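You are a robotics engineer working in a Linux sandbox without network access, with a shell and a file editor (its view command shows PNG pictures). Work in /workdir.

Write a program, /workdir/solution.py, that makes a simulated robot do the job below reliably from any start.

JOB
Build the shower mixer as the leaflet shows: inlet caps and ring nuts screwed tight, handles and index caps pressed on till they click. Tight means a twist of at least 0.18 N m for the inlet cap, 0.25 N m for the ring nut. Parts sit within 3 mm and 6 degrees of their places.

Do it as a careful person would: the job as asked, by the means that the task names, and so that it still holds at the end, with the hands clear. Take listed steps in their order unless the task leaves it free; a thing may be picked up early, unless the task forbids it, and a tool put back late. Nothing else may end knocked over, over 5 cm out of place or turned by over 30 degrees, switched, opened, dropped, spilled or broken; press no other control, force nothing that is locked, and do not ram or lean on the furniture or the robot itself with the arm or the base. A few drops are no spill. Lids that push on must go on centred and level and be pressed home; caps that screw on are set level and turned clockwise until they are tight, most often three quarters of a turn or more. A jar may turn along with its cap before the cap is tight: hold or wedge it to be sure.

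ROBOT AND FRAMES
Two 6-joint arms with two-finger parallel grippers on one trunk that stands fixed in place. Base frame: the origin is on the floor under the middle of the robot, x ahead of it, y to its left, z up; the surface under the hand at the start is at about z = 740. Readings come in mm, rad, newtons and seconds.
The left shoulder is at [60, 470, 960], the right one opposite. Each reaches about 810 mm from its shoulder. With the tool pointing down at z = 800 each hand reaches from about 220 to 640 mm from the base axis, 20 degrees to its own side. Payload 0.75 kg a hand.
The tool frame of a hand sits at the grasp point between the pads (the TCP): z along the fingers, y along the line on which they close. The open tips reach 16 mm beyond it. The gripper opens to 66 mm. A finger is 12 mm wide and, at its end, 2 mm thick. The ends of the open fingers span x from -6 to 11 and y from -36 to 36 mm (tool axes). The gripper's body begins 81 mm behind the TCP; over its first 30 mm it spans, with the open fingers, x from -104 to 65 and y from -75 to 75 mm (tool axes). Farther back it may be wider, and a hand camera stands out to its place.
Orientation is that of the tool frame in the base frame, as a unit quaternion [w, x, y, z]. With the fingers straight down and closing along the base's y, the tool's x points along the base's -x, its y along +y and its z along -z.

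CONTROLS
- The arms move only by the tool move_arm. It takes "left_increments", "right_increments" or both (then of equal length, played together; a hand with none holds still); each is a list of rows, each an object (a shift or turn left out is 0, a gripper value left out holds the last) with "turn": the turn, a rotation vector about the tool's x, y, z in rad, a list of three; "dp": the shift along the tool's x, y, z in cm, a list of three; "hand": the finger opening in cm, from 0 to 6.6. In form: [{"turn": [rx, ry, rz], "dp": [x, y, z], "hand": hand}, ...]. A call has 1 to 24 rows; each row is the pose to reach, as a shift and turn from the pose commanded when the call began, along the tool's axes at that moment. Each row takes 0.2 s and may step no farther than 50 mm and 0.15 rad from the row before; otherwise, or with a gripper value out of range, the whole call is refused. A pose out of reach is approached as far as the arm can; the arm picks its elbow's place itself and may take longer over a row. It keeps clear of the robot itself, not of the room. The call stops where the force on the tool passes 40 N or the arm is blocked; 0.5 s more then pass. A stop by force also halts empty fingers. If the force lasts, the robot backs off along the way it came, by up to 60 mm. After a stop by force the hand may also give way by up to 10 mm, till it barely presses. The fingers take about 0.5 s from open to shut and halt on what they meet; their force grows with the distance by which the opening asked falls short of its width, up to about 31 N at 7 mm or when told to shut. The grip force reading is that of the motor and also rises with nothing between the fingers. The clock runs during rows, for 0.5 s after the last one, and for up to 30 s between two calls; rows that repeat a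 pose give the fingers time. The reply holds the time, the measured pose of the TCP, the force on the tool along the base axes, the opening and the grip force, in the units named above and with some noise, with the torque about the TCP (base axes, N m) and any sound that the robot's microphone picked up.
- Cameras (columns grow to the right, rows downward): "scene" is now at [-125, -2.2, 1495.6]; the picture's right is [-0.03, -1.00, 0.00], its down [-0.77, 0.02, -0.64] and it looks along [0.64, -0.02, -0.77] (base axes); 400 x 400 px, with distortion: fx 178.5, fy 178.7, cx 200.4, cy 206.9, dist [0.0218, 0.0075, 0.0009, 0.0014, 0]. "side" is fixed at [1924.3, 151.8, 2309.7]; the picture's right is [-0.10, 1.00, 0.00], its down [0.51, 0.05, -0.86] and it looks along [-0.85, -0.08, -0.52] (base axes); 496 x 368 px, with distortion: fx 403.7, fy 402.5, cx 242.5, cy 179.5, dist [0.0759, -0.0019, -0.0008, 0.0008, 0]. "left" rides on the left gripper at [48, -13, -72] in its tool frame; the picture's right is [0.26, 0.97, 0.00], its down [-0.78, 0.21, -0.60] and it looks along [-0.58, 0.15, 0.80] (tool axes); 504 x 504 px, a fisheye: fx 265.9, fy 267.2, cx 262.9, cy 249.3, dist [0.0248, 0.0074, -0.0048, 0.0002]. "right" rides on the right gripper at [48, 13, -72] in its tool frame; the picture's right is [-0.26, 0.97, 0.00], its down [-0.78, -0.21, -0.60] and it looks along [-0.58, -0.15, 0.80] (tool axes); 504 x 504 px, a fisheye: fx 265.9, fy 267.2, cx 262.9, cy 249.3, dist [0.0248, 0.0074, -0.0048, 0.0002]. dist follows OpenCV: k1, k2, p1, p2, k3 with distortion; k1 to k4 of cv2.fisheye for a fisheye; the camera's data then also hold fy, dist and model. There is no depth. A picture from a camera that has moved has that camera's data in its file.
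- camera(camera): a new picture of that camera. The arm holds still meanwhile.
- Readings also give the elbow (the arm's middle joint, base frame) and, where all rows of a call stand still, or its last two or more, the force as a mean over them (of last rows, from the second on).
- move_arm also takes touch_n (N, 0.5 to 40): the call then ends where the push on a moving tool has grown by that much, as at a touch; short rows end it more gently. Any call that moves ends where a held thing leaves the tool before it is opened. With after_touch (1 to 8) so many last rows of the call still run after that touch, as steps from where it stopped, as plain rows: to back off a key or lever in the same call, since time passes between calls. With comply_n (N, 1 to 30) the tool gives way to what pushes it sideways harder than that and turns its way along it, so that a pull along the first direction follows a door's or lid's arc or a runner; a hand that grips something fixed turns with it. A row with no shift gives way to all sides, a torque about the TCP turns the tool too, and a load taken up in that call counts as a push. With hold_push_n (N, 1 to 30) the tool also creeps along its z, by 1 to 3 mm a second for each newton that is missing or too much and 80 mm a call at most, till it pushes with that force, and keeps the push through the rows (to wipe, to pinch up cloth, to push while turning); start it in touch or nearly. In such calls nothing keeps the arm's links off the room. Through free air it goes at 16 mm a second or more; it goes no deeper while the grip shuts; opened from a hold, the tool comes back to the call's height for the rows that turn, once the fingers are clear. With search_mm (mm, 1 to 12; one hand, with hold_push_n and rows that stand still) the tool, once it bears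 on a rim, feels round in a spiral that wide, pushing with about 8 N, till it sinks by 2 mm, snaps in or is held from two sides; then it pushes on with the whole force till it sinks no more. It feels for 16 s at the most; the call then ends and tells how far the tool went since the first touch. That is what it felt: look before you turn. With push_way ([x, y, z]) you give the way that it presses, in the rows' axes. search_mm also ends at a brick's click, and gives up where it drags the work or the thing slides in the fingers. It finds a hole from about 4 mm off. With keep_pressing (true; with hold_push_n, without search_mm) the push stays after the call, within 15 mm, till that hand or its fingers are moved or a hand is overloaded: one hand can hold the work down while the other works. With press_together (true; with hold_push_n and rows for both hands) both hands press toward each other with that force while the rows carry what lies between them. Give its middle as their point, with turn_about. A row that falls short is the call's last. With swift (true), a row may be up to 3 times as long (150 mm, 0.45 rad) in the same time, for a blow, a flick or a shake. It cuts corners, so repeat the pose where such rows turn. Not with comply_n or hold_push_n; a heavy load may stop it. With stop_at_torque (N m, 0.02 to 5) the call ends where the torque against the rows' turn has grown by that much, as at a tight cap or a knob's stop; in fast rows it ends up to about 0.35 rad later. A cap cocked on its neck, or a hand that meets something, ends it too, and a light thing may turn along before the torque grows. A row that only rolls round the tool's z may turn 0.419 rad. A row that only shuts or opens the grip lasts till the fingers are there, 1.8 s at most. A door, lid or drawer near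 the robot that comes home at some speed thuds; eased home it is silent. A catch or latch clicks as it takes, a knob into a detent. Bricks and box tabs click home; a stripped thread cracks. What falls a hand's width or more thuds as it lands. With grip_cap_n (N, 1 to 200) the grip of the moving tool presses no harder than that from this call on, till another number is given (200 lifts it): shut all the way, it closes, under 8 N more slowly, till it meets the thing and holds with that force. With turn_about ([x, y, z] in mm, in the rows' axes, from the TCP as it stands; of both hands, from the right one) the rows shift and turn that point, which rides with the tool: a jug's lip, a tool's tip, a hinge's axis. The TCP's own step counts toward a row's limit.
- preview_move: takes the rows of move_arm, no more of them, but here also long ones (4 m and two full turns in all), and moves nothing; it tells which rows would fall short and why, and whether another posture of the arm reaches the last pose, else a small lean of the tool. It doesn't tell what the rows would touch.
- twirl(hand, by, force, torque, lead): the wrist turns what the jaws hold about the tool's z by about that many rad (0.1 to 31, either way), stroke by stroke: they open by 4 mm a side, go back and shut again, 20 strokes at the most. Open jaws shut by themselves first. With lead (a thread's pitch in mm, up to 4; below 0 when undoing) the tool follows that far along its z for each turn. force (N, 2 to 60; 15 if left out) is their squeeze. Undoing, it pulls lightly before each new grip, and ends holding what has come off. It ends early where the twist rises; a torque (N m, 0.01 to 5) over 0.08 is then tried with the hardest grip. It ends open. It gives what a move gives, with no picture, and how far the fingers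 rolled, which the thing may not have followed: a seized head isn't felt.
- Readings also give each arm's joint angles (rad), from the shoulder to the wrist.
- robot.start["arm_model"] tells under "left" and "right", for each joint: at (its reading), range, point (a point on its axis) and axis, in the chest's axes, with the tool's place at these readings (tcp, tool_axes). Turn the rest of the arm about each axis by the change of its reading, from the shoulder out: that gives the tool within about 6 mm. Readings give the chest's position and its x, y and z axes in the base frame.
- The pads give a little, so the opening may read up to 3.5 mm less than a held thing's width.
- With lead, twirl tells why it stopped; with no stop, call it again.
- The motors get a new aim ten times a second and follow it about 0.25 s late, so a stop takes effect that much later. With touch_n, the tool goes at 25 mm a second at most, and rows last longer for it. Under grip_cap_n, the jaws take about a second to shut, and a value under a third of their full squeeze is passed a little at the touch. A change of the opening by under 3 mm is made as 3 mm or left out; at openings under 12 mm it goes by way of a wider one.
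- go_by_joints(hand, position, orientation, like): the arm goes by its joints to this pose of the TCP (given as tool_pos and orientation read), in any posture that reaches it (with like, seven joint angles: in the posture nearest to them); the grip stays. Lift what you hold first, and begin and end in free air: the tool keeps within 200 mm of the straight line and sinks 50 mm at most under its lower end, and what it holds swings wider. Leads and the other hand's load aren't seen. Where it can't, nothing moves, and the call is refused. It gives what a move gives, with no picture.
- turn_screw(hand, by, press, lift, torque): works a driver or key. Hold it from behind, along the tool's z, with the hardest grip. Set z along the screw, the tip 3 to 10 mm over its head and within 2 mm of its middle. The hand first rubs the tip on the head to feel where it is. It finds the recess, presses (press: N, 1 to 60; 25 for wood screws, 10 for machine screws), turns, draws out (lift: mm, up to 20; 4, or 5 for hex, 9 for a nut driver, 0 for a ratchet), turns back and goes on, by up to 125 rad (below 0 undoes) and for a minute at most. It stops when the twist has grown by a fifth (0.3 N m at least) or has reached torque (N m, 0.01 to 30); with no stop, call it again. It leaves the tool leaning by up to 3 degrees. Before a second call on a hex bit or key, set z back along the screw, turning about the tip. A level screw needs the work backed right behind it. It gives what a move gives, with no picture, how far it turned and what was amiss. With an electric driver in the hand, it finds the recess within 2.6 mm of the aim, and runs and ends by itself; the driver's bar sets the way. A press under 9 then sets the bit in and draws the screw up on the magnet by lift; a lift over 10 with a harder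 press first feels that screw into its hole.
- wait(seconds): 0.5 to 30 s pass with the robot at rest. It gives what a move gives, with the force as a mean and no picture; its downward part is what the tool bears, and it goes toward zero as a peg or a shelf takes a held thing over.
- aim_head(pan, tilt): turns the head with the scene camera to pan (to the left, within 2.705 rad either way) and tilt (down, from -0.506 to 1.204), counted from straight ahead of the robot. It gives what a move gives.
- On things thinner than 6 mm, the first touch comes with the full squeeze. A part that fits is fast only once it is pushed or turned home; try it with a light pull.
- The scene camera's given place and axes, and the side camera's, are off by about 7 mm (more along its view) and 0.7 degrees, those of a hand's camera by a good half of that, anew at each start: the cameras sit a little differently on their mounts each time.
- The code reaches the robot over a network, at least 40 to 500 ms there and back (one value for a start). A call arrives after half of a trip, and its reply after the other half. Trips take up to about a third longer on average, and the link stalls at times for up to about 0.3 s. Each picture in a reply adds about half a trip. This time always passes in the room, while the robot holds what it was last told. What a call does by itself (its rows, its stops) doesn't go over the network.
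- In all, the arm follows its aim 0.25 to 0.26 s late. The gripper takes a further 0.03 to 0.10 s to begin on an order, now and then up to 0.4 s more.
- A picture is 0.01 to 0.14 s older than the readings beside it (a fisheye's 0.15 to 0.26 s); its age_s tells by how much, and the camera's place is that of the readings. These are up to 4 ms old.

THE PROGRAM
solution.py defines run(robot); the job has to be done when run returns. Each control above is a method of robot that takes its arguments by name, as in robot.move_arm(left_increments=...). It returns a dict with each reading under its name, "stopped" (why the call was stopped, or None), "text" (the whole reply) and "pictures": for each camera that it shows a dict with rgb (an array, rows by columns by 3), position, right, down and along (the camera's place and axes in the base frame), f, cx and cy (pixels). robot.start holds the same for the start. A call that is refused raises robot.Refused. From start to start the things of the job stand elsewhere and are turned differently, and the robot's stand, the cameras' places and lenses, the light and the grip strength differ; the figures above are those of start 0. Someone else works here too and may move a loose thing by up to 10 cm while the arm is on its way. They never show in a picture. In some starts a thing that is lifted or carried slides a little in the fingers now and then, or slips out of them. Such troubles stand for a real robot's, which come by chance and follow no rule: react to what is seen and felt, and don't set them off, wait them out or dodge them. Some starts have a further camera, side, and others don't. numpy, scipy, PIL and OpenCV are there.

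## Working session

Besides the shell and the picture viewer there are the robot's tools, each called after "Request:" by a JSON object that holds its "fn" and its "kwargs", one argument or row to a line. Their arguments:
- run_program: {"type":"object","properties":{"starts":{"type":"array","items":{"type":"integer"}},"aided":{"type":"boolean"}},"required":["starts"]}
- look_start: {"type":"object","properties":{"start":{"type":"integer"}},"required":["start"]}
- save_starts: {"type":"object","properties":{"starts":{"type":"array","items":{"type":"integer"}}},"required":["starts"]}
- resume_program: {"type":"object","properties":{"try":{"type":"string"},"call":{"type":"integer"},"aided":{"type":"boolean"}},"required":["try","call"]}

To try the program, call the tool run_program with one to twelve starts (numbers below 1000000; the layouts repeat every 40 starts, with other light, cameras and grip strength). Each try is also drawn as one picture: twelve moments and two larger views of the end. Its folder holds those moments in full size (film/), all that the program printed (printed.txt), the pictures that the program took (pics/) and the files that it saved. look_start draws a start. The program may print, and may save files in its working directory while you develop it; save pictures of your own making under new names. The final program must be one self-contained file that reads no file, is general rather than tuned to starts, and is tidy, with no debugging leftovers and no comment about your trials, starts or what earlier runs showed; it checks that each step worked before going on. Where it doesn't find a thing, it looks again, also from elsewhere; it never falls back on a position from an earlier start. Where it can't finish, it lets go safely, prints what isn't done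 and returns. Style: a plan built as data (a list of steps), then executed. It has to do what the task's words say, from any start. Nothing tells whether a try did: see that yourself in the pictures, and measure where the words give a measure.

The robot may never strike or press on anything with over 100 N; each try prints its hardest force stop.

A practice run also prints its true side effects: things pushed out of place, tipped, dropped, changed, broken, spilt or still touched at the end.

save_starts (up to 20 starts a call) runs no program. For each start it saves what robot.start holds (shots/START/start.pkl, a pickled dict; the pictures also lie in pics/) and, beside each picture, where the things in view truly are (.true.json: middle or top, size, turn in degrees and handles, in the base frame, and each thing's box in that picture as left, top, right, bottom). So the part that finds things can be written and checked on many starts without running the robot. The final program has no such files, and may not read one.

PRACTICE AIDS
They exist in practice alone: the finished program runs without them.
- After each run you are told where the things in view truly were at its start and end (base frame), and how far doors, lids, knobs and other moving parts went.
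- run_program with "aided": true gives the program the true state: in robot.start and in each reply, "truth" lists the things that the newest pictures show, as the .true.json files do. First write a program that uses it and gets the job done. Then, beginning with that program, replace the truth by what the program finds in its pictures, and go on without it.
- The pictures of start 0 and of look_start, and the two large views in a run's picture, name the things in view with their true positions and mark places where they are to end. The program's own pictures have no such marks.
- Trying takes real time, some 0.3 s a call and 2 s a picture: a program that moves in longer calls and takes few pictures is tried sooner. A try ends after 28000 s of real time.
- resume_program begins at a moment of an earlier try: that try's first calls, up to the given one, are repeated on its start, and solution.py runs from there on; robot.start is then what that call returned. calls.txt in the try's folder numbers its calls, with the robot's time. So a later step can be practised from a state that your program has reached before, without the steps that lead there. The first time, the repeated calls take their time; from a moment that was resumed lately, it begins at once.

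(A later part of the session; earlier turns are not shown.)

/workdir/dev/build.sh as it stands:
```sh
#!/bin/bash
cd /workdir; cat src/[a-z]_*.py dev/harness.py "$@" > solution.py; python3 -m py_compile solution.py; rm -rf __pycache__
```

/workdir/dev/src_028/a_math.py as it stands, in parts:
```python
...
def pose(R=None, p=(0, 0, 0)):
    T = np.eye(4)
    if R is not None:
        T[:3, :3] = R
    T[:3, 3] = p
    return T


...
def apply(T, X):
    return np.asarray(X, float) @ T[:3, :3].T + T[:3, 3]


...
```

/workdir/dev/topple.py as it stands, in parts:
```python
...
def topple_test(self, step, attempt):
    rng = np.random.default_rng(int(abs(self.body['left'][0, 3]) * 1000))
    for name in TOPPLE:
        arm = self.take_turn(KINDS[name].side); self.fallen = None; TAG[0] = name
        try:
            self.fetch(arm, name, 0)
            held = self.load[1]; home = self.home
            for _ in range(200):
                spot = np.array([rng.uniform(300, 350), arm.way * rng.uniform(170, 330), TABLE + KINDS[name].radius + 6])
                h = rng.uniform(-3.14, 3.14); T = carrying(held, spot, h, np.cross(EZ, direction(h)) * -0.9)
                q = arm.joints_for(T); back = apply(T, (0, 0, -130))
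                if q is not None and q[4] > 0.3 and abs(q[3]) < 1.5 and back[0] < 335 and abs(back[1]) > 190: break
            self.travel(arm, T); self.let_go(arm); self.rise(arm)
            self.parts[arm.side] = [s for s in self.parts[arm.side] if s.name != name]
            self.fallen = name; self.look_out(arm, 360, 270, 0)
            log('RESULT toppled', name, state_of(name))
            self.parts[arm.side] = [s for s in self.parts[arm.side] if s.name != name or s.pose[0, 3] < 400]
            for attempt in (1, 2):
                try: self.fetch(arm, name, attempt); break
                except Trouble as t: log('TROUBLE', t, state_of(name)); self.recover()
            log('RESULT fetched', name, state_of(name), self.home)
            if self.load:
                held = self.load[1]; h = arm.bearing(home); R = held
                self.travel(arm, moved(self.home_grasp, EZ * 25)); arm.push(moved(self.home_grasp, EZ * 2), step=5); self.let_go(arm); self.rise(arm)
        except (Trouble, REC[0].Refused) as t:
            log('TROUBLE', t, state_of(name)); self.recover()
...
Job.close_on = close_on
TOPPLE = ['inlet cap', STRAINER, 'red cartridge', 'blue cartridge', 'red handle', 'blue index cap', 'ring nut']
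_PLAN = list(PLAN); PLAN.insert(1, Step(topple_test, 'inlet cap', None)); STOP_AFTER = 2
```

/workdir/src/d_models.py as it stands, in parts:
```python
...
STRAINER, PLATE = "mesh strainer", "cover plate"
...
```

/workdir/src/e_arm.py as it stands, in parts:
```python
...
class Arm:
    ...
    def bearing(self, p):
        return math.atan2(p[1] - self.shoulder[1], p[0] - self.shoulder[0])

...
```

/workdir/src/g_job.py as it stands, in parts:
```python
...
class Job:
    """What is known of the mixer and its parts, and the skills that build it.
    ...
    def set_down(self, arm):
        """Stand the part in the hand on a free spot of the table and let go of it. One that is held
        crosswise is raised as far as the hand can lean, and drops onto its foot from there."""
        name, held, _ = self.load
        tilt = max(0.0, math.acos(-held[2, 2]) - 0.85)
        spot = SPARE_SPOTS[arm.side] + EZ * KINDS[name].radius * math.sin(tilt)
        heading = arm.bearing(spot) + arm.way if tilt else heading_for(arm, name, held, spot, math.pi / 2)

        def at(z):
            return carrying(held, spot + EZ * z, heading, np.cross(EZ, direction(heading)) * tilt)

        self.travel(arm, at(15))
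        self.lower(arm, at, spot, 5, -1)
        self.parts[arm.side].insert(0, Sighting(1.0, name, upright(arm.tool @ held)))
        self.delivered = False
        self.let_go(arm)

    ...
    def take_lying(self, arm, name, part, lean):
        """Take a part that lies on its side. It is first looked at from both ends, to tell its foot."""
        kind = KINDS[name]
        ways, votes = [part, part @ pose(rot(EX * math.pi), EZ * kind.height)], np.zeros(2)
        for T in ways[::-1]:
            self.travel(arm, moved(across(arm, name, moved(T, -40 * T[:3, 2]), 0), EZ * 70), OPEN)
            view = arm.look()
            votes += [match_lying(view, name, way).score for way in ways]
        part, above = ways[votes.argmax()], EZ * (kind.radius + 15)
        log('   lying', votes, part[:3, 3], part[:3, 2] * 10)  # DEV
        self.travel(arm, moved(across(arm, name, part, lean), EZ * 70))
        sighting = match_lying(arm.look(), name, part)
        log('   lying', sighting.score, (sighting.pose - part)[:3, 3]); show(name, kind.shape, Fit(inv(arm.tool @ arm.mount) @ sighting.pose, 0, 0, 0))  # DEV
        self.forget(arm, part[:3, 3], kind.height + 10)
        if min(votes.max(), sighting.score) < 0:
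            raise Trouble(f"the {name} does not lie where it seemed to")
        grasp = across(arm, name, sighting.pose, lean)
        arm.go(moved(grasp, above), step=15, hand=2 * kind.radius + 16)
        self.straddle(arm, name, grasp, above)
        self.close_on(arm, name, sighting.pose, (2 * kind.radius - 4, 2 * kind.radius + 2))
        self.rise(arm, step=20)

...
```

View /workdir/dev/m.png

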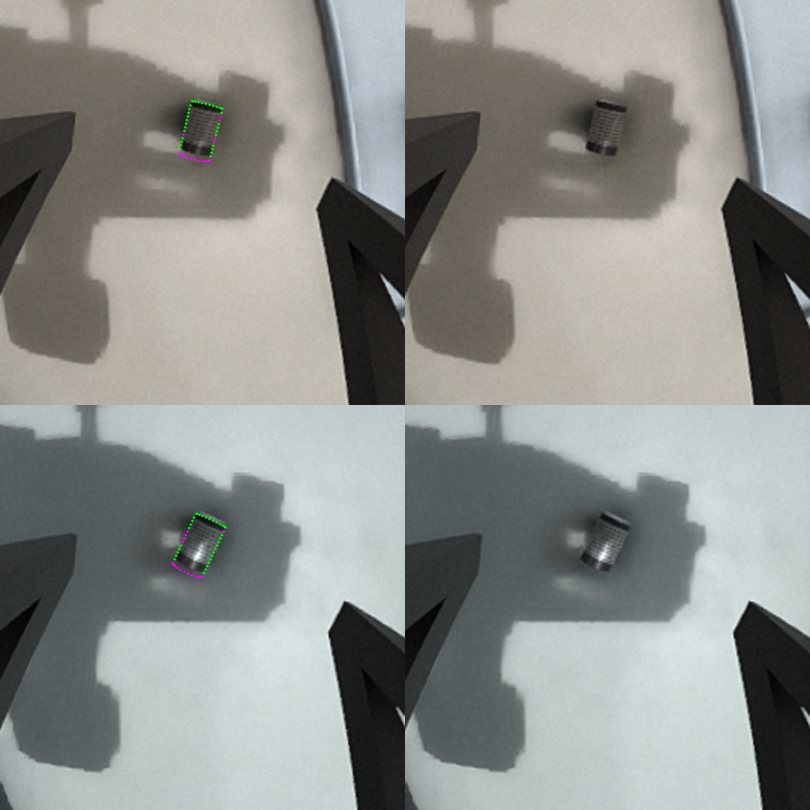

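```bash
cd /workdir; python3 - <<'E'
p='src/g_job.py';s=open(p).read()
s=s.replace("heading = arm.bearing(spot) + arm.way if tilt else","heading = arm.bearing(spot) + 1.3 * arm.way if tilt else")
s=s.replace("if min(votes.max(), sighting.score) < 0:","if votes.max() < 0 or sighting.score < -0.2:")
open(p,'w').write(s)
p='dev/topple.py';s=open(p).read()
s=s.replace("back[0] < 335 and abs(back[1]) > 190: break","back[0] < 335 and abs(back[1]) > 190 and apply(T, (-104, 0, -81))[0] > 240 and apply(T, (65, 0, -111))[0] > 230: break")
s=s.replace("self.parts[arm.side] = [s for s in self.parts[arm.side] if s.name != name or s.pose[0, 3] < 400]","self.parts[arm.side] = [s for s in self.parts[arm.side] if s.name != name or s.pose[0, 3] < 400]; self.only = name")
s=s.replace("TOPPLE = [","""_plausible = Job.plausible
Job.plausible = lambda self, s: _plausible(self, s) and (getattr(self, 'only', None) != s.name or s.pose[0, 3] < 420)
TOPPLE = [""")
s=s.replace("self.fallen = None; TAG","self.fallen = self.only = None; TAG")
import re
s=re.sub(r"TOPPLE = \[.*\]","TOPPLE = ['inlet cap', STRAINER, 'blue cartridge', 'inlet cap', STRAINER]",s)
open(p,'w').write(s)
E
awk 'length>120' src/*.py | grep -v "# DEV"; dev/build.sh dev/topple.py
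```

```text
(no output)
```

Request:
{"fn": "run_program", "kwargs": {
  "starts": [59,63],
  "aided": true
}}

```text
start 59: the program ran to its end; ended at 1257 s after 466 calls; force stops 0; side effects: none; picture: runs/035_start59/film.png
truly, at the start (base frame, mm): mixer body middle [497.0, 76.0, 769.0], turned -21.0 degrees; mesh strainer middle [465.0, 415.0, 755.0], turned -90.0 degrees; red cartridge middle [545.0, 375.0, 774.0], turned -90.0 degrees; chrome sleeve middle [545.0, -173.0, 762.0], turned -89.0 degrees; mesh strainer middle [465.0, 360.0, 755.0], turned -90.0 degrees; blue cartridge middle [536.0, 300.0, 774.0], turned 61.0 degrees; chrome sleeve middle [547.0, -337.0, 762.0], turned -89.0 degrees; cover plate middle [629.0, -254.0, 749.0], turned -89.0 degrees; inlet cap middle [465.0, 305.0, 754.0], turned -90.0 degrees; ring nut middle [625.0, 375.0, 752.0], turned -90.0 degrees; red handle middle [469.0, -216.0, 759.0], turned -89.0 degrees; red index cap middle [440.0, -158.0, 749.0], turned -89.0 degrees; inlet cap middle [465.0, 243.0, 754.0], turned -90.0 degrees; ring nut middle [625.0, 285.0, 752.0], turned -90.0 degrees; blue handle middle [470.0, -296.0, 759.0], turned -89.0 degrees; blue index cap middle [442.0, -354.0, 749.0], turned -89.0 degrees
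truly, at the end (base frame, mm): mixer body middle [302.0, 30.0, 769.0], turned 2.0 degrees; mesh strainer middle [465.0, 415.0, 755.0], turned -90.0 degrees; red cartridge middle [545.0, 375.0, 774.0], turned -90.0 degrees; chrome sleeve middle [545.0, -173.0, 762.0], turned -89.0 degrees; mesh strainer middle [464.0, 362.0, 755.0], turned 91.0 degrees; blue cartridge middle [536.0, 300.0, 774.0], turned -158.0 degrees; chrome sleeve middle [547.0, -337.0, 762.0], turned -89.0 degrees; cover plate middle [629.0, -254.0, 749.0], turned -89.0 degrees; inlet cap middle [464.0, 305.0, 754.0], turned 94.0 degrees; ring nut middle [625.0, 375.0, 752.0], turned -90.0 degrees; red handle middle [469.0, -216.0, 759.0], turned -89.0 degrees; red index cap middle [440.0, -158.0, 749.0], turned -89.0 degrees; inlet cap middle [465.0, 244.0, 754.0], turned 122.0 degrees; ring nut middle [625.0, 285.0, 752.0], turned -90.0 degrees; blue handle middle [470.0, -296.0, 759.0], turned -89.0 degrees; blue index cap middle [442.0, -354.0, 749.0], turned -89.0 degrees
The mixer is built.

start 63: the program ran to its end; ended at 1190 s after 448 calls; force stops 0; side effects: none; picture: runs/035_start63/film.png
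truly, at the start (base frame, mm): mixer body middle [545.0, 27.0, 769.0], turned 35.0 degrees; mesh strainer middle [465.0, 415.0, 755.0], turned -90.0 degrees; red cartridge middle [499.0, 366.0, 774.0], turned 78.0 degrees; chrome sleeve middle [554.0, -186.0, 762.0], turned -93.0 degrees; mesh strainer middle [465.0, 360.0, 755.0], turned -90.0 degrees; blue cartridge middle [530.0, 311.0, 774.0], turned 68.0 degrees; chrome sleeve middle [545.0, -350.0, 762.0], turned -93.0 degrees; cover plate middle [632.0, -272.0, 749.0], turned -93.0 degrees; inlet cap middle [465.0, 305.0, 754.0], turned -90.0 degrees; ring nut middle [625.0, 375.0, 752.0], turned -90.0 degrees; red handle middle [474.0, -224.0, 759.0], turned -93.0 degrees; red index cap middle [450.0, -165.0, 749.0], turned -93.0 degrees; inlet cap middle [465.0, 243.0, 754.0], turned -90.0 degrees; ring nut middle [625.0, 285.0, 752.0], turned -90.0 degrees; blue handle middle [470.0, -304.0, 759.0], turned -93.0 degrees; blue index cap middle [439.0, -360.0, 749.0], turned -93.0 degrees
truly, at the end (base frame, mm): mixer body middle [300.0, 10.0, 769.0], turned 25.0 degrees; mesh strainer middle [466.0, 414.0, 755.0], turned -149.0 degrees; red cartridge middle [499.0, 366.0, 774.0], turned 78.0 degrees; chrome sleeve middle [554.0, -186.0, 762.0], turned -93.0 degrees; mesh strainer middle [469.0, 359.0, 755.0], turned -78.0 degrees; blue cartridge middle [528.0, 312.0, 774.0], turned -86.0 degrees; chrome sleeve middle [545.0, -350.0, 762.0], turned -93.0 degrees; cover plate middle [632.0, -272.0, 749.0], turned -93.0 degrees; inlet cap middle [465.0, 305.0, 754.0], turned 109.0 degrees; ring nut middle [625.0, 375.0, 752.0], turned -90.0 degrees; red handle middle [474.0, -224.0, 759.0], turned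 -93.0 degrees; red index cap middle [450.0, -165.0, 749.0], turned -93.0 degrees; inlet cap middle [463.0, 245.0, 754.0], turned -124.0 degrees; ring nut middle [625.0, 285.0, 752.0], turned -90.0 degrees; blue handle middle [470.0, -304.0, 759.0], turned -93.0 degrees; blue index cap middle [439.0, -360.0, 749.0], turned -93.0 degrees
The mixer is built.
```

```bash
cd /workdir; for r in 59 63; do echo == $r; grep -E "RESULT|TROUBLE|lying|Error|astray" runs/035_start$r/log.txt | cut -c1-170; done
```

```text
== 59
79 RESULT toppled inlet cap [([305.0, 333.0, 754.0], 'tilt', 90), ([465.0, 243.0, 754.0], 'tilt', 0)]
86    lying [0.6 0.5] [309.1 320.8 757.1] [-0.1 10.  -0.1]
88    lying 0.29 [ 1.3  0.5 -1.1]
92 TROUBLE the fingers did not close on the inlet cap [([325.0, 250.0, 754.0], 'tilt', 90), ([465.0, 243.0, 754.0], 'tilt', 0)]
112    lying [0.5 0.5] [334.7 239.4 756. ] [-5.   8.7  0.1]
114    astray 1 [ -2.3  14.9   5.7 -27.6   0.   26.2]
117    lying 0.23 [-0.   0.6  0.1]
118    astray 1 [ -4.4  16.5   9.1  24.7   6.8 -26.2]
142 RESULT fetched inlet cap [([318.0, 241.0, 879.0], 'tilt', 0), ([465.0, 243.0, 754.0], 'tilt', 0)] [323.3 238.1 741.2]
168 RESULT toppled mesh strainer [([465.0, 415.0, 755.0], 'tilt', 0), ([310.0, 305.0, 747.0], 'tilt', 90)]
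187    lying [0.2 0.3] [317.5 313.6 749.2] [-2.4 -9.7 -0.1]
190    lying 0.17 [-0.3 -0.7 -0.7]
214 RESULT fetched mesh strainer [([465.0, 415.0, 755.0], 'tilt', 0), ([319.0, 243.0, 878.0], 'tilt', 0)] [324.1 239.1 742.5]
241 RESULT toppled blue cartridge [([297.0, 344.0, 751.0], 'tilt', 90)]
248    lying [ 0.6 -0.4] [305.  312.3 751.9] [-0.8 10.  -0.2]
250    lying 0.39 [-0.2  0.5 -0.7]
270    lying [ 0.6 -0.4] [321.6 238.7 752.5] [ 7.8  6.3 -0.3]
272    lying 0.42 [ 0.7  0.  -0.4]
298 RESULT fetched blue cartridge [([319.0, 239.0, 900.0], 'tilt', 1)] [325.5 237.9 739.9]
322 RESULT toppled inlet cap [([464.0, 305.0, 754.0], 'tilt', 0), ([295.0, 301.0, 754.0], 'tilt', 90)]
330    lying [0.5 0.5] [300.3 309.1 756.7] [ -0.3 -10.   -0. ]
332    lying 0.26 [ 0.1 -0.5 -0.5]
352 RESULT fetched inlet cap [([464.0, 305.0, 754.0], 'tilt', 0), ([320.0, 240.0, 880.0], 'tilt', 0)] [325.9 237.2 740.8]
376 RESULT toppled mesh strainer [([465.0, 415.0, 755.0], 'tilt', 0), ([313.0, 316.0, 747.0], 'tilt', 90)]
383    lying [0.2 0.2] [324.  323.9 749.2] [-5.4 -8.4 -0.2]
385    lying -0.13 [-0.9 -2.1 -0.2]
406    lying [0.3 0.2] [343.2 251.7 749.1] [-8.4 -5.5 -0. ]
408    lying -0.04 [-0.8 -1.1 -0.3]
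428    lying [0.3 0.2] [337.5 261.3 749.2] [-5.9 -8.1 -0.2]
430    lying 0.18 [-0.5 -0.5 -0.6]
441 TROUBLE the mesh strainer does not stay as it is set down [([465.0, 415.0, 755.0], 'tilt', 0), ([319.0, 240.0, 751.0], 'tilt', 0)]
457 RESULT fetched mesh strainer [([465.0, 415.0, 755.0], 'tilt', 0), ([320.0, 240.0, 877.0], 'tilt', 2)] [323.8 238.6 743.4]
== 63
76 RESULT toppled inlet cap [([308.0, 273.0, 754.0], 'tilt', 90), ([465.0, 243.0, 754.0], 'tilt', 0)]
83    lying [0.6 0.5] [306.  262.4 756.4] [ 1.8  9.8 -0.2]
86    lying 0.28 [ 0.3 -0.1  0. ]
108 RESULT fetched inlet cap [([321.0, 239.0, 881.0], 'tilt', 0), ([465.0, 243.0, 754.0], 'tilt', 0)] [323.3 239.  741. ]
132 RESULT toppled mesh strainer [([318.0, 277.0, 747.0], 'tilt', 90), ([465.0, 360.0, 755.0], 'tilt', 0)]
142    lying [0.1 0.3] [321.6 286.  749.1] [-3.3 -9.4 -0. ]
145    lying 0.21 [ 0.9  0.1 -0.5]
169 RESULT fetched mesh strainer [([320.0, 238.0, 879.0], 'tilt', 179), ([465.0, 360.0, 755.0], 'tilt', 0)] [321.5 237.1 741.4]
197 RESULT toppled blue cartridge [([303.0, 297.0, 751.0], 'tilt', 90)]
205    lying [ 0.7 -0.3] [316.3 324.8 752.9] [-4.3 -9.  -0.3]
207    lying 0.42 [ 0.7 -0.8 -0.8]
228    lying [ 0.7 -0.5] [325.5 236.2 751.7] [ 9.   4.3 -0.2]
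230    lying 0.42 [ 0.  -0.1 -0.1]
258 RESULT fetched blue cartridge [([322.0, 237.0, 900.0], 'tilt', 1)] [323.7 236.3 740.5]
282 RESULT toppled inlet cap [([465.0, 305.0, 754.0], 'tilt', 0), ([297.0, 296.0, 754.0], 'tilt', 90)]
289    lying [0.5 0.6] [302.5 304.3 756.7] [-5.3 -8.4  0. ]
292    lying 0.29 [ 1.2 -0.4  0. ]
299 TROUBLE the left arm cannot reach [315. 241. 757.] [([465.0, 305.0, 754.0], 'tilt', 0), ([322.0, 242.0, 753.0], 'tilt', 11)]
326 RESULT fetched inlet cap [([465.0, 305.0, 754.0], 'tilt', 0), ([322.0, 243.0, 880.0], 'tilt', 0)] [323.3 241.7 741. ]
350 RESULT toppled mesh strainer [([466.0, 414.0, 755.0], 'tilt', 180), ([335.0, 301.0, 747.0], 'tilt', 90)]
369    lying [0.3 0.2] [339.9 310.7 749.5] [-6.8 -7.3 -0.1]
371    lying 0.02 [ 3.2 -2.1 -0.2]
394 TROUBLE the fingers did not close on the mesh strainer [([466.0, 414.0, 755.0], 'tilt', 180), ([332.0, 246.0, 747.0], 'tilt', 90)]
415    lying [0.2 0.1] [321.1 243.6 749.1] [9.4 3.3 0. ]
417    lying 0.23 [ 2.  -3.4 -0.8]
439 RESULT fetched mesh strainer [([466.0, 414.0, 755.0], 'tilt', 180), ([323.0, 240.0, 878.0], 'tilt', 2)] [321.8 239.2 743.3]
```

```bash
cd /workdir; dev/build.sh; timeout 500 python3 dev/mock.py 0 2>&1 | tail -5; cat dev/st.py; rm -rf runs/03[2-4]_*/pics; df -h /workdir | tail -1
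```

```text
Traceback (most recent call last):
  File "/workdir/dev/mock.py", line 1, in <module>
    exec(open("common.py").read())
         ~~~~^^^^^^^^^^^^^
FileNotFoundError: [Errno 2] No such file or directory: 'common.py'
import sys,re,glob,collections,numpy as np
np.set_printoptions(suppress=True,linewidth=200,precision=2)
D=collections.defaultdict(lambda:collections.defaultdict(list))
def vec(s):return np.array(s.split(),float)
for f in sorted(sum((glob.glob(f'/workdir/runs/{a}*/log.txt') for a in sys.argv[1:]),[])):
    cur=collections.defaultdict(list);t0=0
    for l in open(f):
        w=l.split()
        if len(w)<3:continue
        if w[1]=='DONE':
            name=re.search(r'DONE \d+ (.*?) t=(\d+)',l);n=name.group(1).replace('red ','').replace('blue ','');cur['t']=[int(name.group(2))-t0];t0=int(name.group(2))
            cur['mates']=[len(cur['mate'])//2]
            for k,v in cur.items():D[n][k]+=v
            cur=collections.defaultdict(list)
        elif w[2]=='fit':cur[w[1]].append(float(w[3]))
        elif w[1]=='mate':cur['mate'].append(0)
        elif w[1]=='settle':cur['settle'].append(int(w[2]))
        elif w[1]=='height':
            m=re.search(r'z \[(.*?)\]',l)
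            if m:
                z=vec(m.group(1))[0]
                if z>20:cur['hz'].append(float(w[2])-z);cur['hs'].append(float(w[3]))
for n,d in D.items():
    if 'mixer' in n:print(n,np.mean(d['t']));continue
    q=lambda k:np.percentile(d[k],[0,10,50]) if d[k] else ''
    print(n[:12],'t',round(np.mean(d['t'])),'mates',np.bincount(d['mates'])[1:],'part',q('part'),'held',q('held'),'body',q('body'),'settle %.1f'%np.mean(d['settle']),'hz',np.percentile(d['hz'],[0,50,100]) if d['hz'] else '','hs',q('hs'))
/dev/vda        252G   12G   70G  15% /
```

Request:
{"fn": "run_program", "kwargs": {
  "starts": [250,251,253,257,258,279,272,276,264,265,268,270],
  "aided": true
}}

```text
start 250: the program ran to its end; ended at 1781 s after 959 calls; force stops 0; side effects: none; picture: runs/036_start250/film.png
truly, at the start (base frame, mm): mixer body middle [565.0, 70.0, 769.0], turned 10.0 degrees; mesh strainer middle [464.0, 421.0, 755.0], turned -94.0 degrees; red cartridge middle [513.0, 358.0, 774.0], turned 79.0 degrees; chrome sleeve middle [536.0, -190.0, 762.0], turned -90.0 degrees; mesh strainer middle [460.0, 366.0, 755.0], turned -94.0 degrees; blue cartridge middle [554.0, 281.0, 774.0], turned -109.0 degrees; chrome sleeve middle [537.0, -354.0, 762.0], turned -90.0 degrees; cover plate middle [619.0, -272.0, 749.0], turned -90.0 degrees; inlet cap middle [456.0, 311.0, 754.0], turned -94.0 degrees; ring nut middle [621.0, 370.0, 752.0], turned -94.0 degrees; red handle middle [459.0, -233.0, 759.0], turned -90.0 degrees; red index cap middle [431.0, -175.0, 749.0], turned -90.0 degrees; inlet cap middle [452.0, 249.0, 754.0], turned -94.0 degrees; ring nut middle [614.0, 280.0, 752.0], turned -94.0 degrees; blue handle middle [460.0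, -313.0, 759.0], turned -90.0 degrees; blue index cap middle [432.0, -371.0, 749.0], turned -90.0 degrees
truly, at the end (base frame, mm): mixer body middle [297.0, 9.0, 769.0], turned 13.0 degrees; red cartridge middle [257.0, 0.0, 800.0], turned 32.0 degrees; chrome sleeve middle [256.0, 0.0, 794.0], turned -54.0 degrees; blue cartridge middle [338.0, 19.0, 800.0], turned -146.0 degrees; chrome sleeve middle [338.0, 19.0, 794.0], turned -43.0 degrees; cover plate middle [297.0, 9.0, 797.0], turned -167.0 degrees; inlet cap middle [286.0, 55.0, 783.0], turned -179.0 degrees; ring nut middle [257.0, -1.0, 795.0], turned 177.0 degrees; red handle middle [257.0, 0.0, 829.0], turned -52.0 degrees; red index cap middle [257.0, 0.0, 845.0], turned -61.0 degrees; inlet cap middle [308.0, -36.0, 783.0], turned -152.0 degrees; ring nut middle [338.0, 19.0, 795.0], turned -168.0 degrees; blue handle middle [338.0, 19.0, 829.0], turned -51.0 degrees; blue index cap middle [338.0, 19.0, 845.0], turned -43.0 degrees; trim tray middle [531.0, -272.0, 746.0], turned -90.0 degrees; cartridge tray middle [543.0, 330.0, 746.0], turned -94.0 degrees
The mixer is built.

start 251: the program ran to its end; ended at 1481 s after 931 calls; force stops 0; side effects: none; picture: runs/036_start251/film.png
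truly, at the start (base frame, mm): mixer body middle [549.0, 86.0, 769.0], turned 50.0 degrees; red cartridge middle [575.0, 398.0, 774.0], turned -38.0 degrees; chrome sleeve middle [577.0, -124.0, 762.0], turned -82.0 degrees; blue cartridge middle [563.0, 321.0, 774.0], turned -112.0 degrees; chrome sleeve middle [600.0, -287.0, 762.0], turned -82.0 degrees; cover plate middle [671.0, -194.0, 749.0], turned -82.0 degrees; inlet cap middle [515.0, 355.0, 754.0], turned -90.0 degrees; ring nut middle [675.0, 425.0, 752.0], turned -90.0 degrees; red handle middle [507.0, -177.0, 759.0], turned -82.0 degrees; red index cap middle [471.0, -123.0, 749.0], turned -82.0 degrees; inlet cap middle [515.0, 293.0, 754.0], turned -90.0 degrees; ring nut middle [675.0, 335.0, 752.0], turned -90.0 degrees; blue handle middle [518.0, -256.0, 759.0], turned -82.0 degrees; blue index cap middle [499.0, -317.0, 749.0], turned -82.0 degrees
truly, at the end (base frame, mm): mixer body middle [301.0, 2.0, 769.0], turned 37.0 degrees; red cartridge middle [267.0, -23.0, 800.0], turned -98.0 degrees; chrome sleeve middle [334.0, 27.0, 794.0], turned -54.0 degrees; blue cartridge middle [335.0, 27.0, 800.0], turned -155.0 degrees; chrome sleeve middle [267.0, -23.0, 794.0], turned -35.0 degrees; cover plate middle [300.0, 2.0, 797.0], turned -143.0 degrees; inlet cap middle [273.0, 40.0, 783.0], turned -180.0 degrees; ring nut middle [335.0, 27.0, 795.0], turned -176.0 degrees; red handle middle [267.0, -23.0, 829.0], turned -49.0 degrees; red index cap middle [267.0, -23.0, 845.0], turned -57.0 degrees; inlet cap middle [329.0, -35.0, 783.0], turned -164.0 degrees; ring nut middle [267.0, -23.0, 795.0], turned -163.0 degrees; blue handle middle [335.0, 27.0, 829.0], turned -45.0 degrees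; blue index cap middle [335.0, 27.0, 845.0], turned -40.0 degrees; cartridge tray middle [600.0, 380.0, 746.0], turned -90.0 degrees; trim tray middle [584.0, -206.0, 746.0], turned -82.0 degrees
The mixer is built.

start 253: the program ran to its end; ended at 1531 s after 904 calls; force stops 0; side effects: none; picture: runs/036_start253/film.png
truly, at the start (base frame, mm): mixer body middle [553.0, 10.0, 769.0], turned 87.0 degrees; mesh strainer middle [458.0, 408.0, 755.0], turned -94.0 degrees; red cartridge middle [535.0, 362.0, 774.0], turned -94.0 degrees; chrome sleeve middle [545.0, -199.0, 762.0], turned -95.0 degrees; mesh strainer middle [454.0, 353.0, 755.0], turned -94.0 degrees; blue cartridge middle [542.0, 310.0, 774.0], turned -147.0 degrees; chrome sleeve middle [531.0, -362.0, 762.0], turned -95.0 degrees; cover plate middle [620.0, -287.0, 749.0], turned -95.0 degrees; inlet cap middle [450.0, 298.0, 754.0], turned -94.0 degrees; ring nut middle [615.0, 356.0, 752.0], turned -94.0 degrees; red handle middle [464.0, -234.0, 759.0], turned -95.0 degrees; red index cap middle [442.0, -173.0, 749.0], turned -95.0 degrees; inlet cap middle [446.0, 236.0, 754.0], turned -94.0 degrees; ring nut middle [608.0, 267.0, 752.0], turned -94.0 degrees; blue handle middle [457.0, -313.0, 759.0], turned -95.0 degrees; blue index cap middle [425.0, -369.0, 749.0], turned -95.0 degrees
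truly, at the end (base frame, mm): mixer body middle [327.0, 26.0, 769.0], turned 123.0 degrees; red cartridge middle [350.0, -9.0, 800.0], turned -144.0 degrees; chrome sleeve middle [350.0, -8.0, 794.0], turned -68.0 degrees; blue cartridge middle [304.0, 61.0, 800.0], turned 171.0 degrees; chrome sleeve middle [304.0, 62.0, 794.0], turned -43.0 degrees; cover plate middle [326.0, 27.0, 797.0], turned -56.0 degrees; inlet cap middle [366.0, 52.0, 783.0], turned -160.0 degrees; ring nut middle [304.0, 62.0, 795.0], turned -176.0 degrees; red handle middle [350.0, -9.0, 829.0], turned -68.0 degrees; red index cap middle [349.0, -9.0, 846.0], turned -76.0 degrees; inlet cap middle [287.0, 1.0, 783.0], turned -165.0 degrees; ring nut middle [350.0, -9.0, 795.0], turned -157.0 degrees; blue handle middle [304.0, 61.0, 829.0], turned -52.0 degrees; blue index cap middle [304.0, 61.0, 845.0], turned -44.0 degrees; cartridge tray middle [537.0, 317.0, 746.0], turned -94.0 degrees; trim tray middle [533.0, -280.0, 746.0], turned -95.0 degrees
The mixer is built.

start 257: the program ran to its end; ended at 1482 s after 904 calls; force stops 0; side effects: none; picture: runs/036_start257/film.png
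truly, at the start (base frame, mm): mixer body middle [534.0, -2.0, 769.0], turned 145.0 degrees; red cartridge middle [502.0, 359.0, 774.0], turned 139.0 degrees; chrome sleeve middle [557.0, -194.0, 762.0], turned -92.0 degrees; blue cartridge middle [553.0, 342.0, 774.0], turned -18.0 degrees; chrome sleeve middle [552.0, -358.0, 762.0], turned -92.0 degrees; cover plate middle [637.0, -278.0, 749.0], turned -92.0 degrees; inlet cap middle [454.0, 318.0, 754.0], turned -94.0 degrees; ring nut middle [619.0, 376.0, 752.0], turned -94.0 degrees; red handle middle [479.0, -233.0, 759.0], turned -92.0 degrees; red index cap middle [452.0, -175.0, 749.0], turned -92.0 degrees; inlet cap middle [449.0, 256.0, 754.0], turned -94.0 degrees; ring nut middle [612.0, 286.0, 752.0], turned -94.0 degrees; blue handle middle [476.0, -313.0, 759.0], turned -92.0 degrees; blue index cap middle [446.0, -370.0, 749.0], turned -92.0 degrees; trim tray middle [549.0, -276.0, 746.0], turned -92.0 degrees
truly, at the end (base frame, mm): mixer body middle [306.0, 23.0, 769.0], turned 151.0 degrees; red cartridge middle [342.0, 3.0, 800.0], turned 90.0 degrees; chrome sleeve middle [343.0, 3.0, 794.0], turned -62.0 degrees; blue cartridge middle [269.0, 43.0, 800.0], turned -68.0 degrees; chrome sleeve middle [270.0, 44.0, 794.0], turned -37.0 degrees; cover plate middle [306.0, 23.0, 797.0], turned -29.0 degrees; inlet cap middle [283.0, -18.0, 783.0], turned 179.0 degrees; ring nut middle [269.0, 44.0, 795.0], turned -166.0 degrees; red handle middle [342.0, 3.0, 829.0], turned -62.0 degrees; red index cap middle [342.0, 3.0, 845.0], turned -69.0 degrees; inlet cap middle [329.0, 64.0, 783.0], turned -141.0 degrees; ring nut middle [342.0, 3.0, 795.0], turned -169.0 degrees; blue handle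 middle [269.0, 43.0, 829.0], turned -44.0 degrees; blue index cap middle [269.0, 43.0, 845.0], turned -37.0 degrees; cartridge tray middle [541.0, 337.0, 746.0], turned -94.0 degrees; trim tray middle [549.0, -276.0, 746.0], turned -92.0 degrees
The mixer is built.

start 258: the program ran to its end; ended at 1501 s after 931 calls; force stops 0; side effects: none; picture: runs/036_start258/film.png
truly, at the start (base frame, mm): mixer body middle [555.0, -29.0, 769.0], turned 156.0 degrees; mesh strainer middle [456.0, 318.0, 755.0], turned -90.0 degrees; red cartridge middle [558.0, 215.0, 774.0], turned -86.0 degrees; chrome sleeve middle [529.0, -302.0, 762.0], turned -88.0 degrees; mesh strainer middle [456.0, 263.0, 755.0], turned -90.0 degrees; blue cartridge middle [501.0, 204.0, 774.0], turned 16.0 degrees; chrome sleeve middle [534.0, -466.0, 762.0], turned -88.0 degrees; cover plate middle [615.0, -381.0, 749.0], turned -88.0 degrees; inlet cap middle [456.0, 208.0, 754.0], turned -90.0 degrees; ring nut middle [616.0, 279.0, 752.0], turned -90.0 degrees; red handle middle [454.0, -346.0, 759.0], turned -88.0 degrees; red index cap middle [424.0, -289.0, 749.0], turned -88.0 degrees; inlet cap middle [457.0, 146.0, 754.0], turned -90.0 degrees; ring nut middle [616.0, 189.0, 752.0], turned -90.0 degrees; blue handle middle [456.0, -426.0, 759.0], turned -88.0 degrees; blue index cap middle [430.0, -485.0, 749.0], turned -88.0 degrees
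truly, at the end (base frame, mm): mixer body middle [316.0, -1.0, 769.0], turned 164.0 degrees; mesh strainer middle [330.0, 45.0, 779.0], turned -130.0 degrees; red cartridge middle [357.0, -12.0, 800.0], turned -117.0 degrees; chrome sleeve middle [356.0, -12.0, 794.0], turned -51.0 degrees; mesh strainer middle [303.0, -46.0, 779.0], turned -129.0 degrees; blue cartridge middle [276.0, 11.0, 800.0], turned -18.0 degrees; chrome sleeve middle [276.0, 12.0, 794.0], turned -23.0 degrees; cover plate middle [315.0, -1.0, 797.0], turned 163.0 degrees; inlet cap middle [330.0, 45.0, 783.0], turned -152.0 degrees; ring nut middle [276.0, 11.0, 795.0], turned -172.0 degrees; red handle middle [357.0, -12.0, 829.0], turned -48.0 degrees; red index cap middle [357.0, -12.0, 845.0], turned -57.0 degrees; inlet cap middle [303.0, -46.0, 783.0], turned -161.0 degrees; ring nut middle [357.0, -12.0, 795.0], turned -156.0 degrees; blue handle middle [276.0, 11.0, 829.0], turned -29.0 degrees; blue index cap middle [276.0, 11.0, 845.0], turned -18.0 degrees
The mixer is built.

start 279: the program ran to its end; ended at 1860 s after 931 calls; force stops 0; side effects: none; picture: runs/036_start279/film.png
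truly, at the start (base frame, mm): mixer body middle [513.0, 85.0, 769.0], turned -138.0 degrees; mesh strainer middle [510.0, 464.0, 755.0], turned -97.0 degrees; red cartridge middle [558.0, 402.0, 774.0], turned 156.0 degrees; chrome sleeve middle [581.0, -142.0, 762.0], turned -91.0 degrees; mesh strainer middle [503.0, 409.0, 755.0], turned -97.0 degrees; blue cartridge middle [609.0, 367.0, 774.0], turned 156.0 degrees; chrome sleeve middle [576.0, -306.0, 762.0], turned -91.0 degrees; cover plate middle [661.0, -226.0, 749.0], turned -91.0 degrees; inlet cap middle [497.0, 355.0, 754.0], turned -97.0 degrees; ring nut middle [664.0, 405.0, 752.0], turned -97.0 degrees; red handle middle [503.0, -182.0, 759.0], turned -91.0 degrees; red index cap middle [476.0, -123.0, 749.0], turned -91.0 degrees; inlet cap middle [489.0, 293.0, 754.0], turned -97.0 degrees; ring nut middle [653.0, 316.0, 752.0], turned -97.0 degrees; blue handle middle [501.0, -262.0, 759.0], turned -91.0 degrees; blue index cap middle [471.0, -319.0, 749.0], turned -91.0 degrees
truly, at the end (base frame, mm): mixer body middle [292.0, 1.0, 769.0], turned -143.0 degrees; red cartridge middle [325.0, 26.0, 800.0], turned 106.0 degrees; chrome sleeve middle [258.0, -23.0, 794.0], turned -57.0 degrees; blue cartridge middle [258.0, -24.0, 800.0], turned 99.0 degrees; chrome sleeve middle [326.0, 26.0, 794.0], turned -46.0 degrees; cover plate middle [291.0, 1.0, 797.0], turned -144.0 degrees; inlet cap middle [320.0, -37.0, 783.0], turned -175.0 degrees; ring nut middle [326.0, 26.0, 795.0], turned 179.0 degrees; red handle middle [325.0, 26.0, 829.0], turned -61.0 degrees; red index cap middle [325.0, 26.0, 845.0], turned -70.0 degrees; inlet cap middle [264.0, 39.0, 783.0], turned -177.0 degrees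; ring nut middle [258.0, -24.0, 795.0], turned 175.0 degrees; blue handle middle [258.0, -24.0, 829.0], turned -48.0 degrees; blue index cap middle [258.0, -24.0, 845.0], turned -42.0 degrees; cartridge tray middle [584.0, 369.0, 746.0], turned -97.0 degrees; trim tray middle [574.0, -224.0, 746.0], turned -91.0 degrees
The mixer is built.

start 272: the program ran to its end; ended at 1430 s after 936 calls; force stops 0; side effects: none; picture: runs/036_start272/film.png
truly, at the start (base frame, mm): mixer body middle [576.0, 49.0, 769.0], turned -14.0 degrees; mesh strainer middle [459.0, 449.0, 755.0], turned -90.0 degrees; red cartridge middle [566.0, 375.0, 774.0], turned 127.0 degrees; chrome sleeve middle [557.0, -187.0, 762.0], turned -91.0 degrees; mesh strainer middle [459.0, 394.0, 755.0], turned -90.0 degrees; blue cartridge middle [521.0, 366.0, 774.0], turned -147.0 degrees; chrome sleeve middle [555.0, -351.0, 762.0], turned -91.0 degrees; cover plate middle [639.0, -270.0, 749.0], turned -91.0 degrees; inlet cap middle [459.0, 339.0, 754.0], turned -90.0 degrees; ring nut middle [619.0, 410.0, 752.0], turned -90.0 degrees; red handle middle [480.0, -228.0, 759.0], turned -91.0 degrees; red index cap middle [453.0, -169.0, 749.0], turned -91.0 degrees; inlet cap middle [460.0, 277.0, 754.0], turned -90.0 degrees; ring nut middle [619.0, 320.0, 752.0], turned -90.0 degrees; blue handle middle [478.0, -308.0, 759.0], turned -91.0 degrees; blue index cap middle [449.0, -365.0, 749.0], turned -91.0 degrees
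truly, at the end (base frame, mm): mixer body middle [292.0, 9.0, 769.0], turned -5.0 degrees; red cartridge middle [250.0, 13.0, 800.0], turned 37.0 degrees; chrome sleeve middle [334.0, 5.0, 794.0], turned -62.0 degrees; blue cartridge middle [335.0, 5.0, 800.0], turned 166.0 degrees; chrome sleeve middle [250.0, 13.0, 794.0], turned -37.0 degrees; cover plate middle [292.0, 9.0, 797.0], turned 175.0 degrees; inlet cap middle [288.0, -38.0, 783.0], turned 179.0 degrees; ring nut middle [334.0, 5.0, 795.0], turned 163.0 degrees; red handle middle [250.0, 13.0, 829.0], turned -53.0 degrees; red index cap middle [250.0, 13.0, 845.0], turned -62.0 degrees; inlet cap middle [297.0, 56.0, 783.0], turned -151.0 degrees; ring nut middle [251.0, 13.0, 795.0], turned -176.0 degrees; blue handle middle [335.0, 5.0, 829.0], turned -29.0 degrees; blue index cap middle [335.0, 5.0, 845.0], turned -46.0 degrees; cartridge tray middle [544.0, 365.0, 746.0], turned -90.0 degrees; trim tray middle [551.0, -269.0, 746.0], turned -91.0 degrees
red cartridge: the left arm was stopped: stopped in row 6 (left hand): the held thing left the tool; the commanded pose is now the measured one
The mixer is built.

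start 276: the program ran to its end; ended at 1466 s after 928 calls; force stops 0; side effects: none; picture: runs/036_start276/film.png
truly, at the start (base frame, mm): mixer body middle [508.0, 91.0, 769.0], turned 138.0 degrees; mesh strainer middle [465.0, 465.0, 755.0], turned -90.0 degrees; red cartridge middle [531.0, 434.0, 774.0], turned -70.0 degrees; chrome sleeve middle [535.0, -154.0, 762.0], turned -94.0 degrees; mesh strainer middle [465.0, 410.0, 755.0], turned -90.0 degrees; blue cartridge middle [535.0, 361.0, 774.0], turned 83.0 degrees; chrome sleeve middle [523.0, -318.0, 762.0], turned -94.0 degrees; cover plate middle [612.0, -242.0, 749.0], turned -94.0 degrees; inlet cap middle [465.0, 355.0, 754.0], turned -90.0 degrees; ring nut middle [625.0, 425.0, 752.0], turned -90.0 degrees; red handle middle [455.0, -190.0, 759.0], turned -94.0 degrees; red index cap middle [431.0, -130.0, 749.0], turned -94.0 degrees; inlet cap middle [465.0, 293.0, 754.0], turned -90.0 degrees; ring nut middle [625.0, 335.0, 752.0], turned -90.0 degrees; blue handle middle [449.0, -270.0, 759.0], turned -94.0 degrees; blue index cap middle [417.0, -326.0, 749.0], turned -94.0 degrees
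truly, at the end (base frame, mm): mixer body middle [302.0, 6.0, 769.0], turned -168.0 degrees; red cartridge middle [343.0, 15.0, 800.0], turned -123.0 degrees; chrome sleeve middle [260.0, -2.0, 794.0], turned -61.0 degrees; blue cartridge middle [261.0, -3.0, 800.0], turned 32.0 degrees; chrome sleeve middle [343.0, 15.0, 794.0], turned -52.0 degrees; cover plate middle [302.0, 7.0, 797.0], turned -168.0 degrees; inlet cap middle [311.0, -40.0, 783.0], turned -129.0 degrees; ring nut middle [261.0, -2.0, 795.0], turned 174.0 degrees; red handle middle [343.0, 15.0, 829.0], turned -70.0 degrees; red index cap middle [343.0, 15.0, 845.0], turned -77.0 degrees; inlet cap middle [293.0, 52.0, 783.0], turned -139.0 degrees; ring nut middle [343.0, 15.0, 795.0], turned -152.0 degrees; blue handle middle [261.0, -3.0, 829.0], turned -54.0 degrees; blue index cap middle [261.0, -3.0, 845.0], turned -49.0 degrees; trim tray middle [524.0, -235.0, 746.0], turned -94.0 degrees; cartridge tray middle [550.0, 380.0, 746.0], turned -90.0 degrees
The mixer is built.

start 264: the program ran to its end; ended at 1449 s after 975 calls; force stops 0; side effects: none; picture: runs/036_start264/film.png
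truly, at the start (base frame, mm): mixer body middle [565.0, 0.0, 769.0], turned -48.0 degrees; red cartridge middle [515.0, 308.0, 774.0], turned -104.0 degrees; chrome sleeve middle [553.0, -204.0, 762.0], turned -92.0 degrees; mesh strainer middle [464.0, 340.0, 755.0], turned -89.0 degrees; blue cartridge middle [547.0, 354.0, 774.0], turned -23.0 degrees; chrome sleeve middle [546.0, -368.0, 762.0], turned -92.0 degrees; cover plate middle [632.0, -290.0, 749.0], turned -92.0 degrees; inlet cap middle [465.0, 285.0, 754.0], turned -89.0 degrees; ring nut middle [624.0, 357.0, 752.0], turned -89.0 degrees; red handle middle [474.0, -243.0, 759.0], turned -92.0 degrees; red index cap middle [449.0, -184.0, 749.0], turned -92.0 degrees; inlet cap middle [465.0, 223.0, 754.0], turned -89.0 degrees; ring nut middle [625.0, 267.0, 752.0], turned -89.0 degrees; blue handle middle [471.0, -323.0, 759.0], turned -92.0 degrees; blue index cap middle [441.0, -380.0, 749.0], turned -92.0 degrees; trim tray middle [545.0, -286.0, 746.0], turned -92.0 degrees
truly, at the end (base frame, mm): mixer body middle [303.0, 14.0, 769.0], turned -71.0 degrees; red cartridge middle [289.0, 53.0, 800.0], turned -145.0 degrees; chrome sleeve middle [316.0, -25.0, 794.0], turned -61.0 degrees; blue cartridge middle [316.0, -26.0, 800.0], turned -74.0 degrees; chrome sleeve middle [289.0, 54.0, 794.0], turned -38.0 degrees; cover plate middle [302.0, 14.0, 797.0], turned -72.0 degrees; inlet cap middle [347.0, 29.0, 783.0], turned -153.0 degrees; ring nut middle [289.0, 54.0, 795.0], turned -176.0 degrees; red handle middle [289.0, 53.0, 829.0], turned -56.0 degrees; red index cap middle [289.0, 53.0, 845.0], turned -62.0 degrees; inlet cap middle [258.0, -1.0, 783.0], turned -165.0 degrees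; ring nut middle [316.0, -26.0, 795.0], turned -169.0 degrees; blue handle middle [316.0, -26.0, 829.0], turned -52.0 degrees; blue index cap middle [316.0, -26.0, 845.0], turned -46.0 degrees; cartridge tray middle [549.0, 311.0, 746.0], turned -89.0 degrees; trim tray middle [545.0, -286.0, 746.0], turned -92.0 degrees
The mixer is built.

start 265: the program ran to its end; ended at 1456 s after 923 calls; force stops 0; side effects: none; picture: runs/036_start265/film.png
truly, at the start (base frame, mm): mixer body middle [553.0, 84.0, 769.0], turned -99.0 degrees; mesh strainer middle [465.0, 465.0, 755.0], turned -90.0 degrees; red cartridge middle [565.0, 418.0, 774.0], turned -54.0 degrees; chrome sleeve middle [550.0, -148.0, 762.0], turned -91.0 degrees; blue cartridge middle [522.0, 434.0, 774.0], turned 92.0 degrees; chrome sleeve middle [548.0, -312.0, 762.0], turned -91.0 degrees; cover plate middle [632.0, -231.0, 749.0], turned -91.0 degrees; inlet cap middle [465.0, 355.0, 754.0], turned -90.0 degrees; ring nut middle [625.0, 425.0, 752.0], turned -90.0 degrees; red handle middle [473.0, -189.0, 759.0], turned -91.0 degrees; red index cap middle [446.0, -130.0, 749.0], turned -91.0 degrees; inlet cap middle [465.0, 293.0, 754.0], turned -90.0 degrees; ring nut middle [625.0, 335.0, 752.0], turned -90.0 degrees; blue handle middle [472.0, -269.0, 759.0], turned -91.0 degrees; blue index cap middle [443.0, -326.0, 749.0], turned -91.0 degrees; trim tray middle [544.0, -229.0, 746.0], turned -91.0 degrees
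truly, at the end (base frame, mm): mixer body middle [317.0, 10.0, 769.0], turned -71.0 degrees; red cartridge middle [304.0, 50.0, 800.0], turned -110.0 degrees; chrome sleeve middle [331.0, -29.0, 794.0], turned -65.0 degrees; blue cartridge middle [331.0, -30.0, 800.0], turned 36.0 degrees; chrome sleeve middle [304.0, 50.0, 794.0], turned -43.0 degrees; cover plate middle [317.0, 10.0, 797.0], turned -71.0 degrees; inlet cap middle [362.0, 26.0, 783.0], turned 159.0 degrees; ring nut middle [304.0, 50.0, 795.0], turned -179.0 degrees; red handle middle [304.0, 50.0, 829.0], turned -59.0 degrees; red index cap middle [304.0, 50.0, 845.0], turned -68.0 degrees; inlet cap middle [273.0, -5.0, 783.0], turned -114.0 degrees; ring nut middle [331.0, -29.0, 795.0], turned -158.0 degrees; blue handle middle [331.0, -30.0, 829.0], turned -58.0 degrees; blue index cap middle [331.0, -30.0, 845.0], turned -52.0 degrees; cartridge tray middle [550.0, 380.0, 746.0], turned -90.0 degrees; trim tray middle [544.0, -229.0, 746.0], turned -91.0 degrees
inlet cap: the left arm was stopped: stopped in row 5 (left hand): the held thing left the tool; the commanded pose is now the measured one
The mixer is built.

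start 268: the program ran to its end; ended at 1625 s after 1067 calls; force stops 0; side effects: none; picture: runs/036_start268/film.png
truly, at the start (base frame, mm): mixer body middle [460.0, 72.0, 769.0], turned -167.0 degrees; mesh strainer middle [462.0, 487.0, 755.0], turned -94.0 degrees; red cartridge middle [531.0, 410.0, 774.0], turned 3.0 degrees; chrome sleeve middle [519.0, -129.0, 762.0], turned -79.0 degrees; mesh strainer middle [458.0, 433.0, 755.0], turned -94.0 degrees; blue cartridge middle [555.0, 355.0, 774.0], turned -157.0 degrees; chrome sleeve middle [550.0, -290.0, 762.0], turned -79.0 degrees; cover plate middle [616.0, -194.0, 749.0], turned -79.0 degrees; inlet cap middle [454.0, 378.0, 754.0], turned -94.0 degrees; ring nut middle [619.0, 436.0, 752.0], turned -94.0 degrees; red handle middle [451.0, -185.0, 759.0], turned -79.0 degrees; red index cap middle [413.0, -133.0, 749.0], turned -79.0 degrees; inlet cap middle [450.0, 316.0, 754.0], turned -94.0 degrees; ring nut middle [612.0, 346.0, 752.0], turned -94.0 degrees; blue handle middle [466.0, -263.0, 759.0], turned -79.0 degrees; blue index cap middle [449.0, -325.0, 749.0], turned -79.0 degrees
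truly, at the end (base frame, mm): mixer body middle [309.0, 6.0, 769.0], turned -169.0 degrees; mesh strainer middle [318.0, -41.0, 779.0], turned -159.0 degrees; red cartridge middle [351.0, 14.0, 800.0], turned -48.0 degrees; chrome sleeve middle [268.0, -2.0, 794.0], turned -49.0 degrees; blue cartridge middle [268.0, -3.0, 800.0], turned 147.0 degrees; chrome sleeve middle [351.0, 14.0, 794.0], turned -42.0 degrees; cover plate middle [310.0, 6.0, 797.0], turned -169.0 degrees; inlet cap middle [301.0, 52.0, 783.0], turned -156.0 degrees; ring nut middle [268.0, -2.0, 795.0], turned 172.0 degrees; red handle middle [351.0, 14.0, 829.0], turned -57.0 degrees; red index cap middle [351.0, 14.0, 845.0], turned -63.0 degrees; inlet cap middle [318.0, -41.0, 783.0], turned 179.0 degrees; ring nut middle [351.0, 13.0, 795.0], turned -171.0 degrees; blue handle middle [268.0, -3.0, 829.0], turned -39.0 degrees; blue index cap middle [268.0, -3.0, 845.0], turned -34.0 degrees; cartridge tray middle [541.0, 396.0, 746.0], turned -94.0 degrees
The mixer is built.

start 270: the program ran to its end; ended at 1621 s after 949 calls; force stops 0; side effects: none; picture: runs/036_start270/film.png
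truly, at the start (base frame, mm): mixer body middle [561.0, 26.0, 769.0], turned 78.0 degrees; mesh strainer middle [465.0, 415.0, 755.0], turned -90.0 degrees; red cartridge middle [503.0, 367.0, 774.0], turned -15.0 degrees; chrome sleeve middle [551.0, -209.0, 762.0], turned -94.0 degrees; mesh strainer middle [465.0, 360.0, 755.0], turned -90.0 degrees; blue cartridge middle [550.0, 389.0, 774.0], turned -145.0 degrees; chrome sleeve middle [540.0, -372.0, 762.0], turned -94.0 degrees; cover plate middle [628.0, -296.0, 749.0], turned -94.0 degrees; inlet cap middle [465.0, 305.0, 754.0], turned -90.0 degrees; ring nut middle [625.0, 375.0, 752.0], turned -90.0 degrees; red handle middle [471.0, -246.0, 759.0], turned -94.0 degrees; red index cap middle [447.0, -186.0, 749.0], turned -94.0 degrees; inlet cap middle [465.0, 243.0, 754.0], turned -90.0 degrees; ring nut middle [625.0, 285.0, 752.0], turned -90.0 degrees; blue handle middle [466.0, -325.0, 759.0], turned -94.0 degrees; blue index cap middle [434.0, -381.0, 749.0], turned -94.0 degrees
truly, at the end (base frame, mm): mixer body middle [302.0, 16.0, 769.0], turned 137.0 degrees; red cartridge middle [332.0, -12.0, 800.0], turned -66.0 degrees; chrome sleeve middle [271.0, 45.0, 794.0], turned -54.0 degrees; blue cartridge middle [271.0, 44.0, 800.0], turned 160.0 degrees; chrome sleeve middle [333.0, -12.0, 794.0], turned -54.0 degrees; cover plate middle [302.0, 16.0, 797.0], turned -43.0 degrees; inlet cap middle [270.0, -18.0, 783.0], turned 150.0 degrees; ring nut middle [333.0, -12.0, 795.0], turned -175.0 degrees; red handle middle [332.0, -12.0, 829.0], turned -63.0 degrees; red index cap middle [332.0, -12.0, 845.0], turned -71.0 degrees; inlet cap middle [334.0, 51.0, 783.0], turned -150.0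 degrees; ring nut middle [271.0, 45.0, 795.0], turned -173.0 degrees; blue handle middle [271.0, 44.0, 829.0], turned -45.0 degrees; blue index cap middle [271.0, 44.0, 845.0], turned -39.0 degrees; trim tray middle [540.0, -290.0, 746.0], turned -94.0 degrees; cartridge tray middle [550.0, 330.0, 746.0], turned -90.0 degrees
The mixer is built.
```

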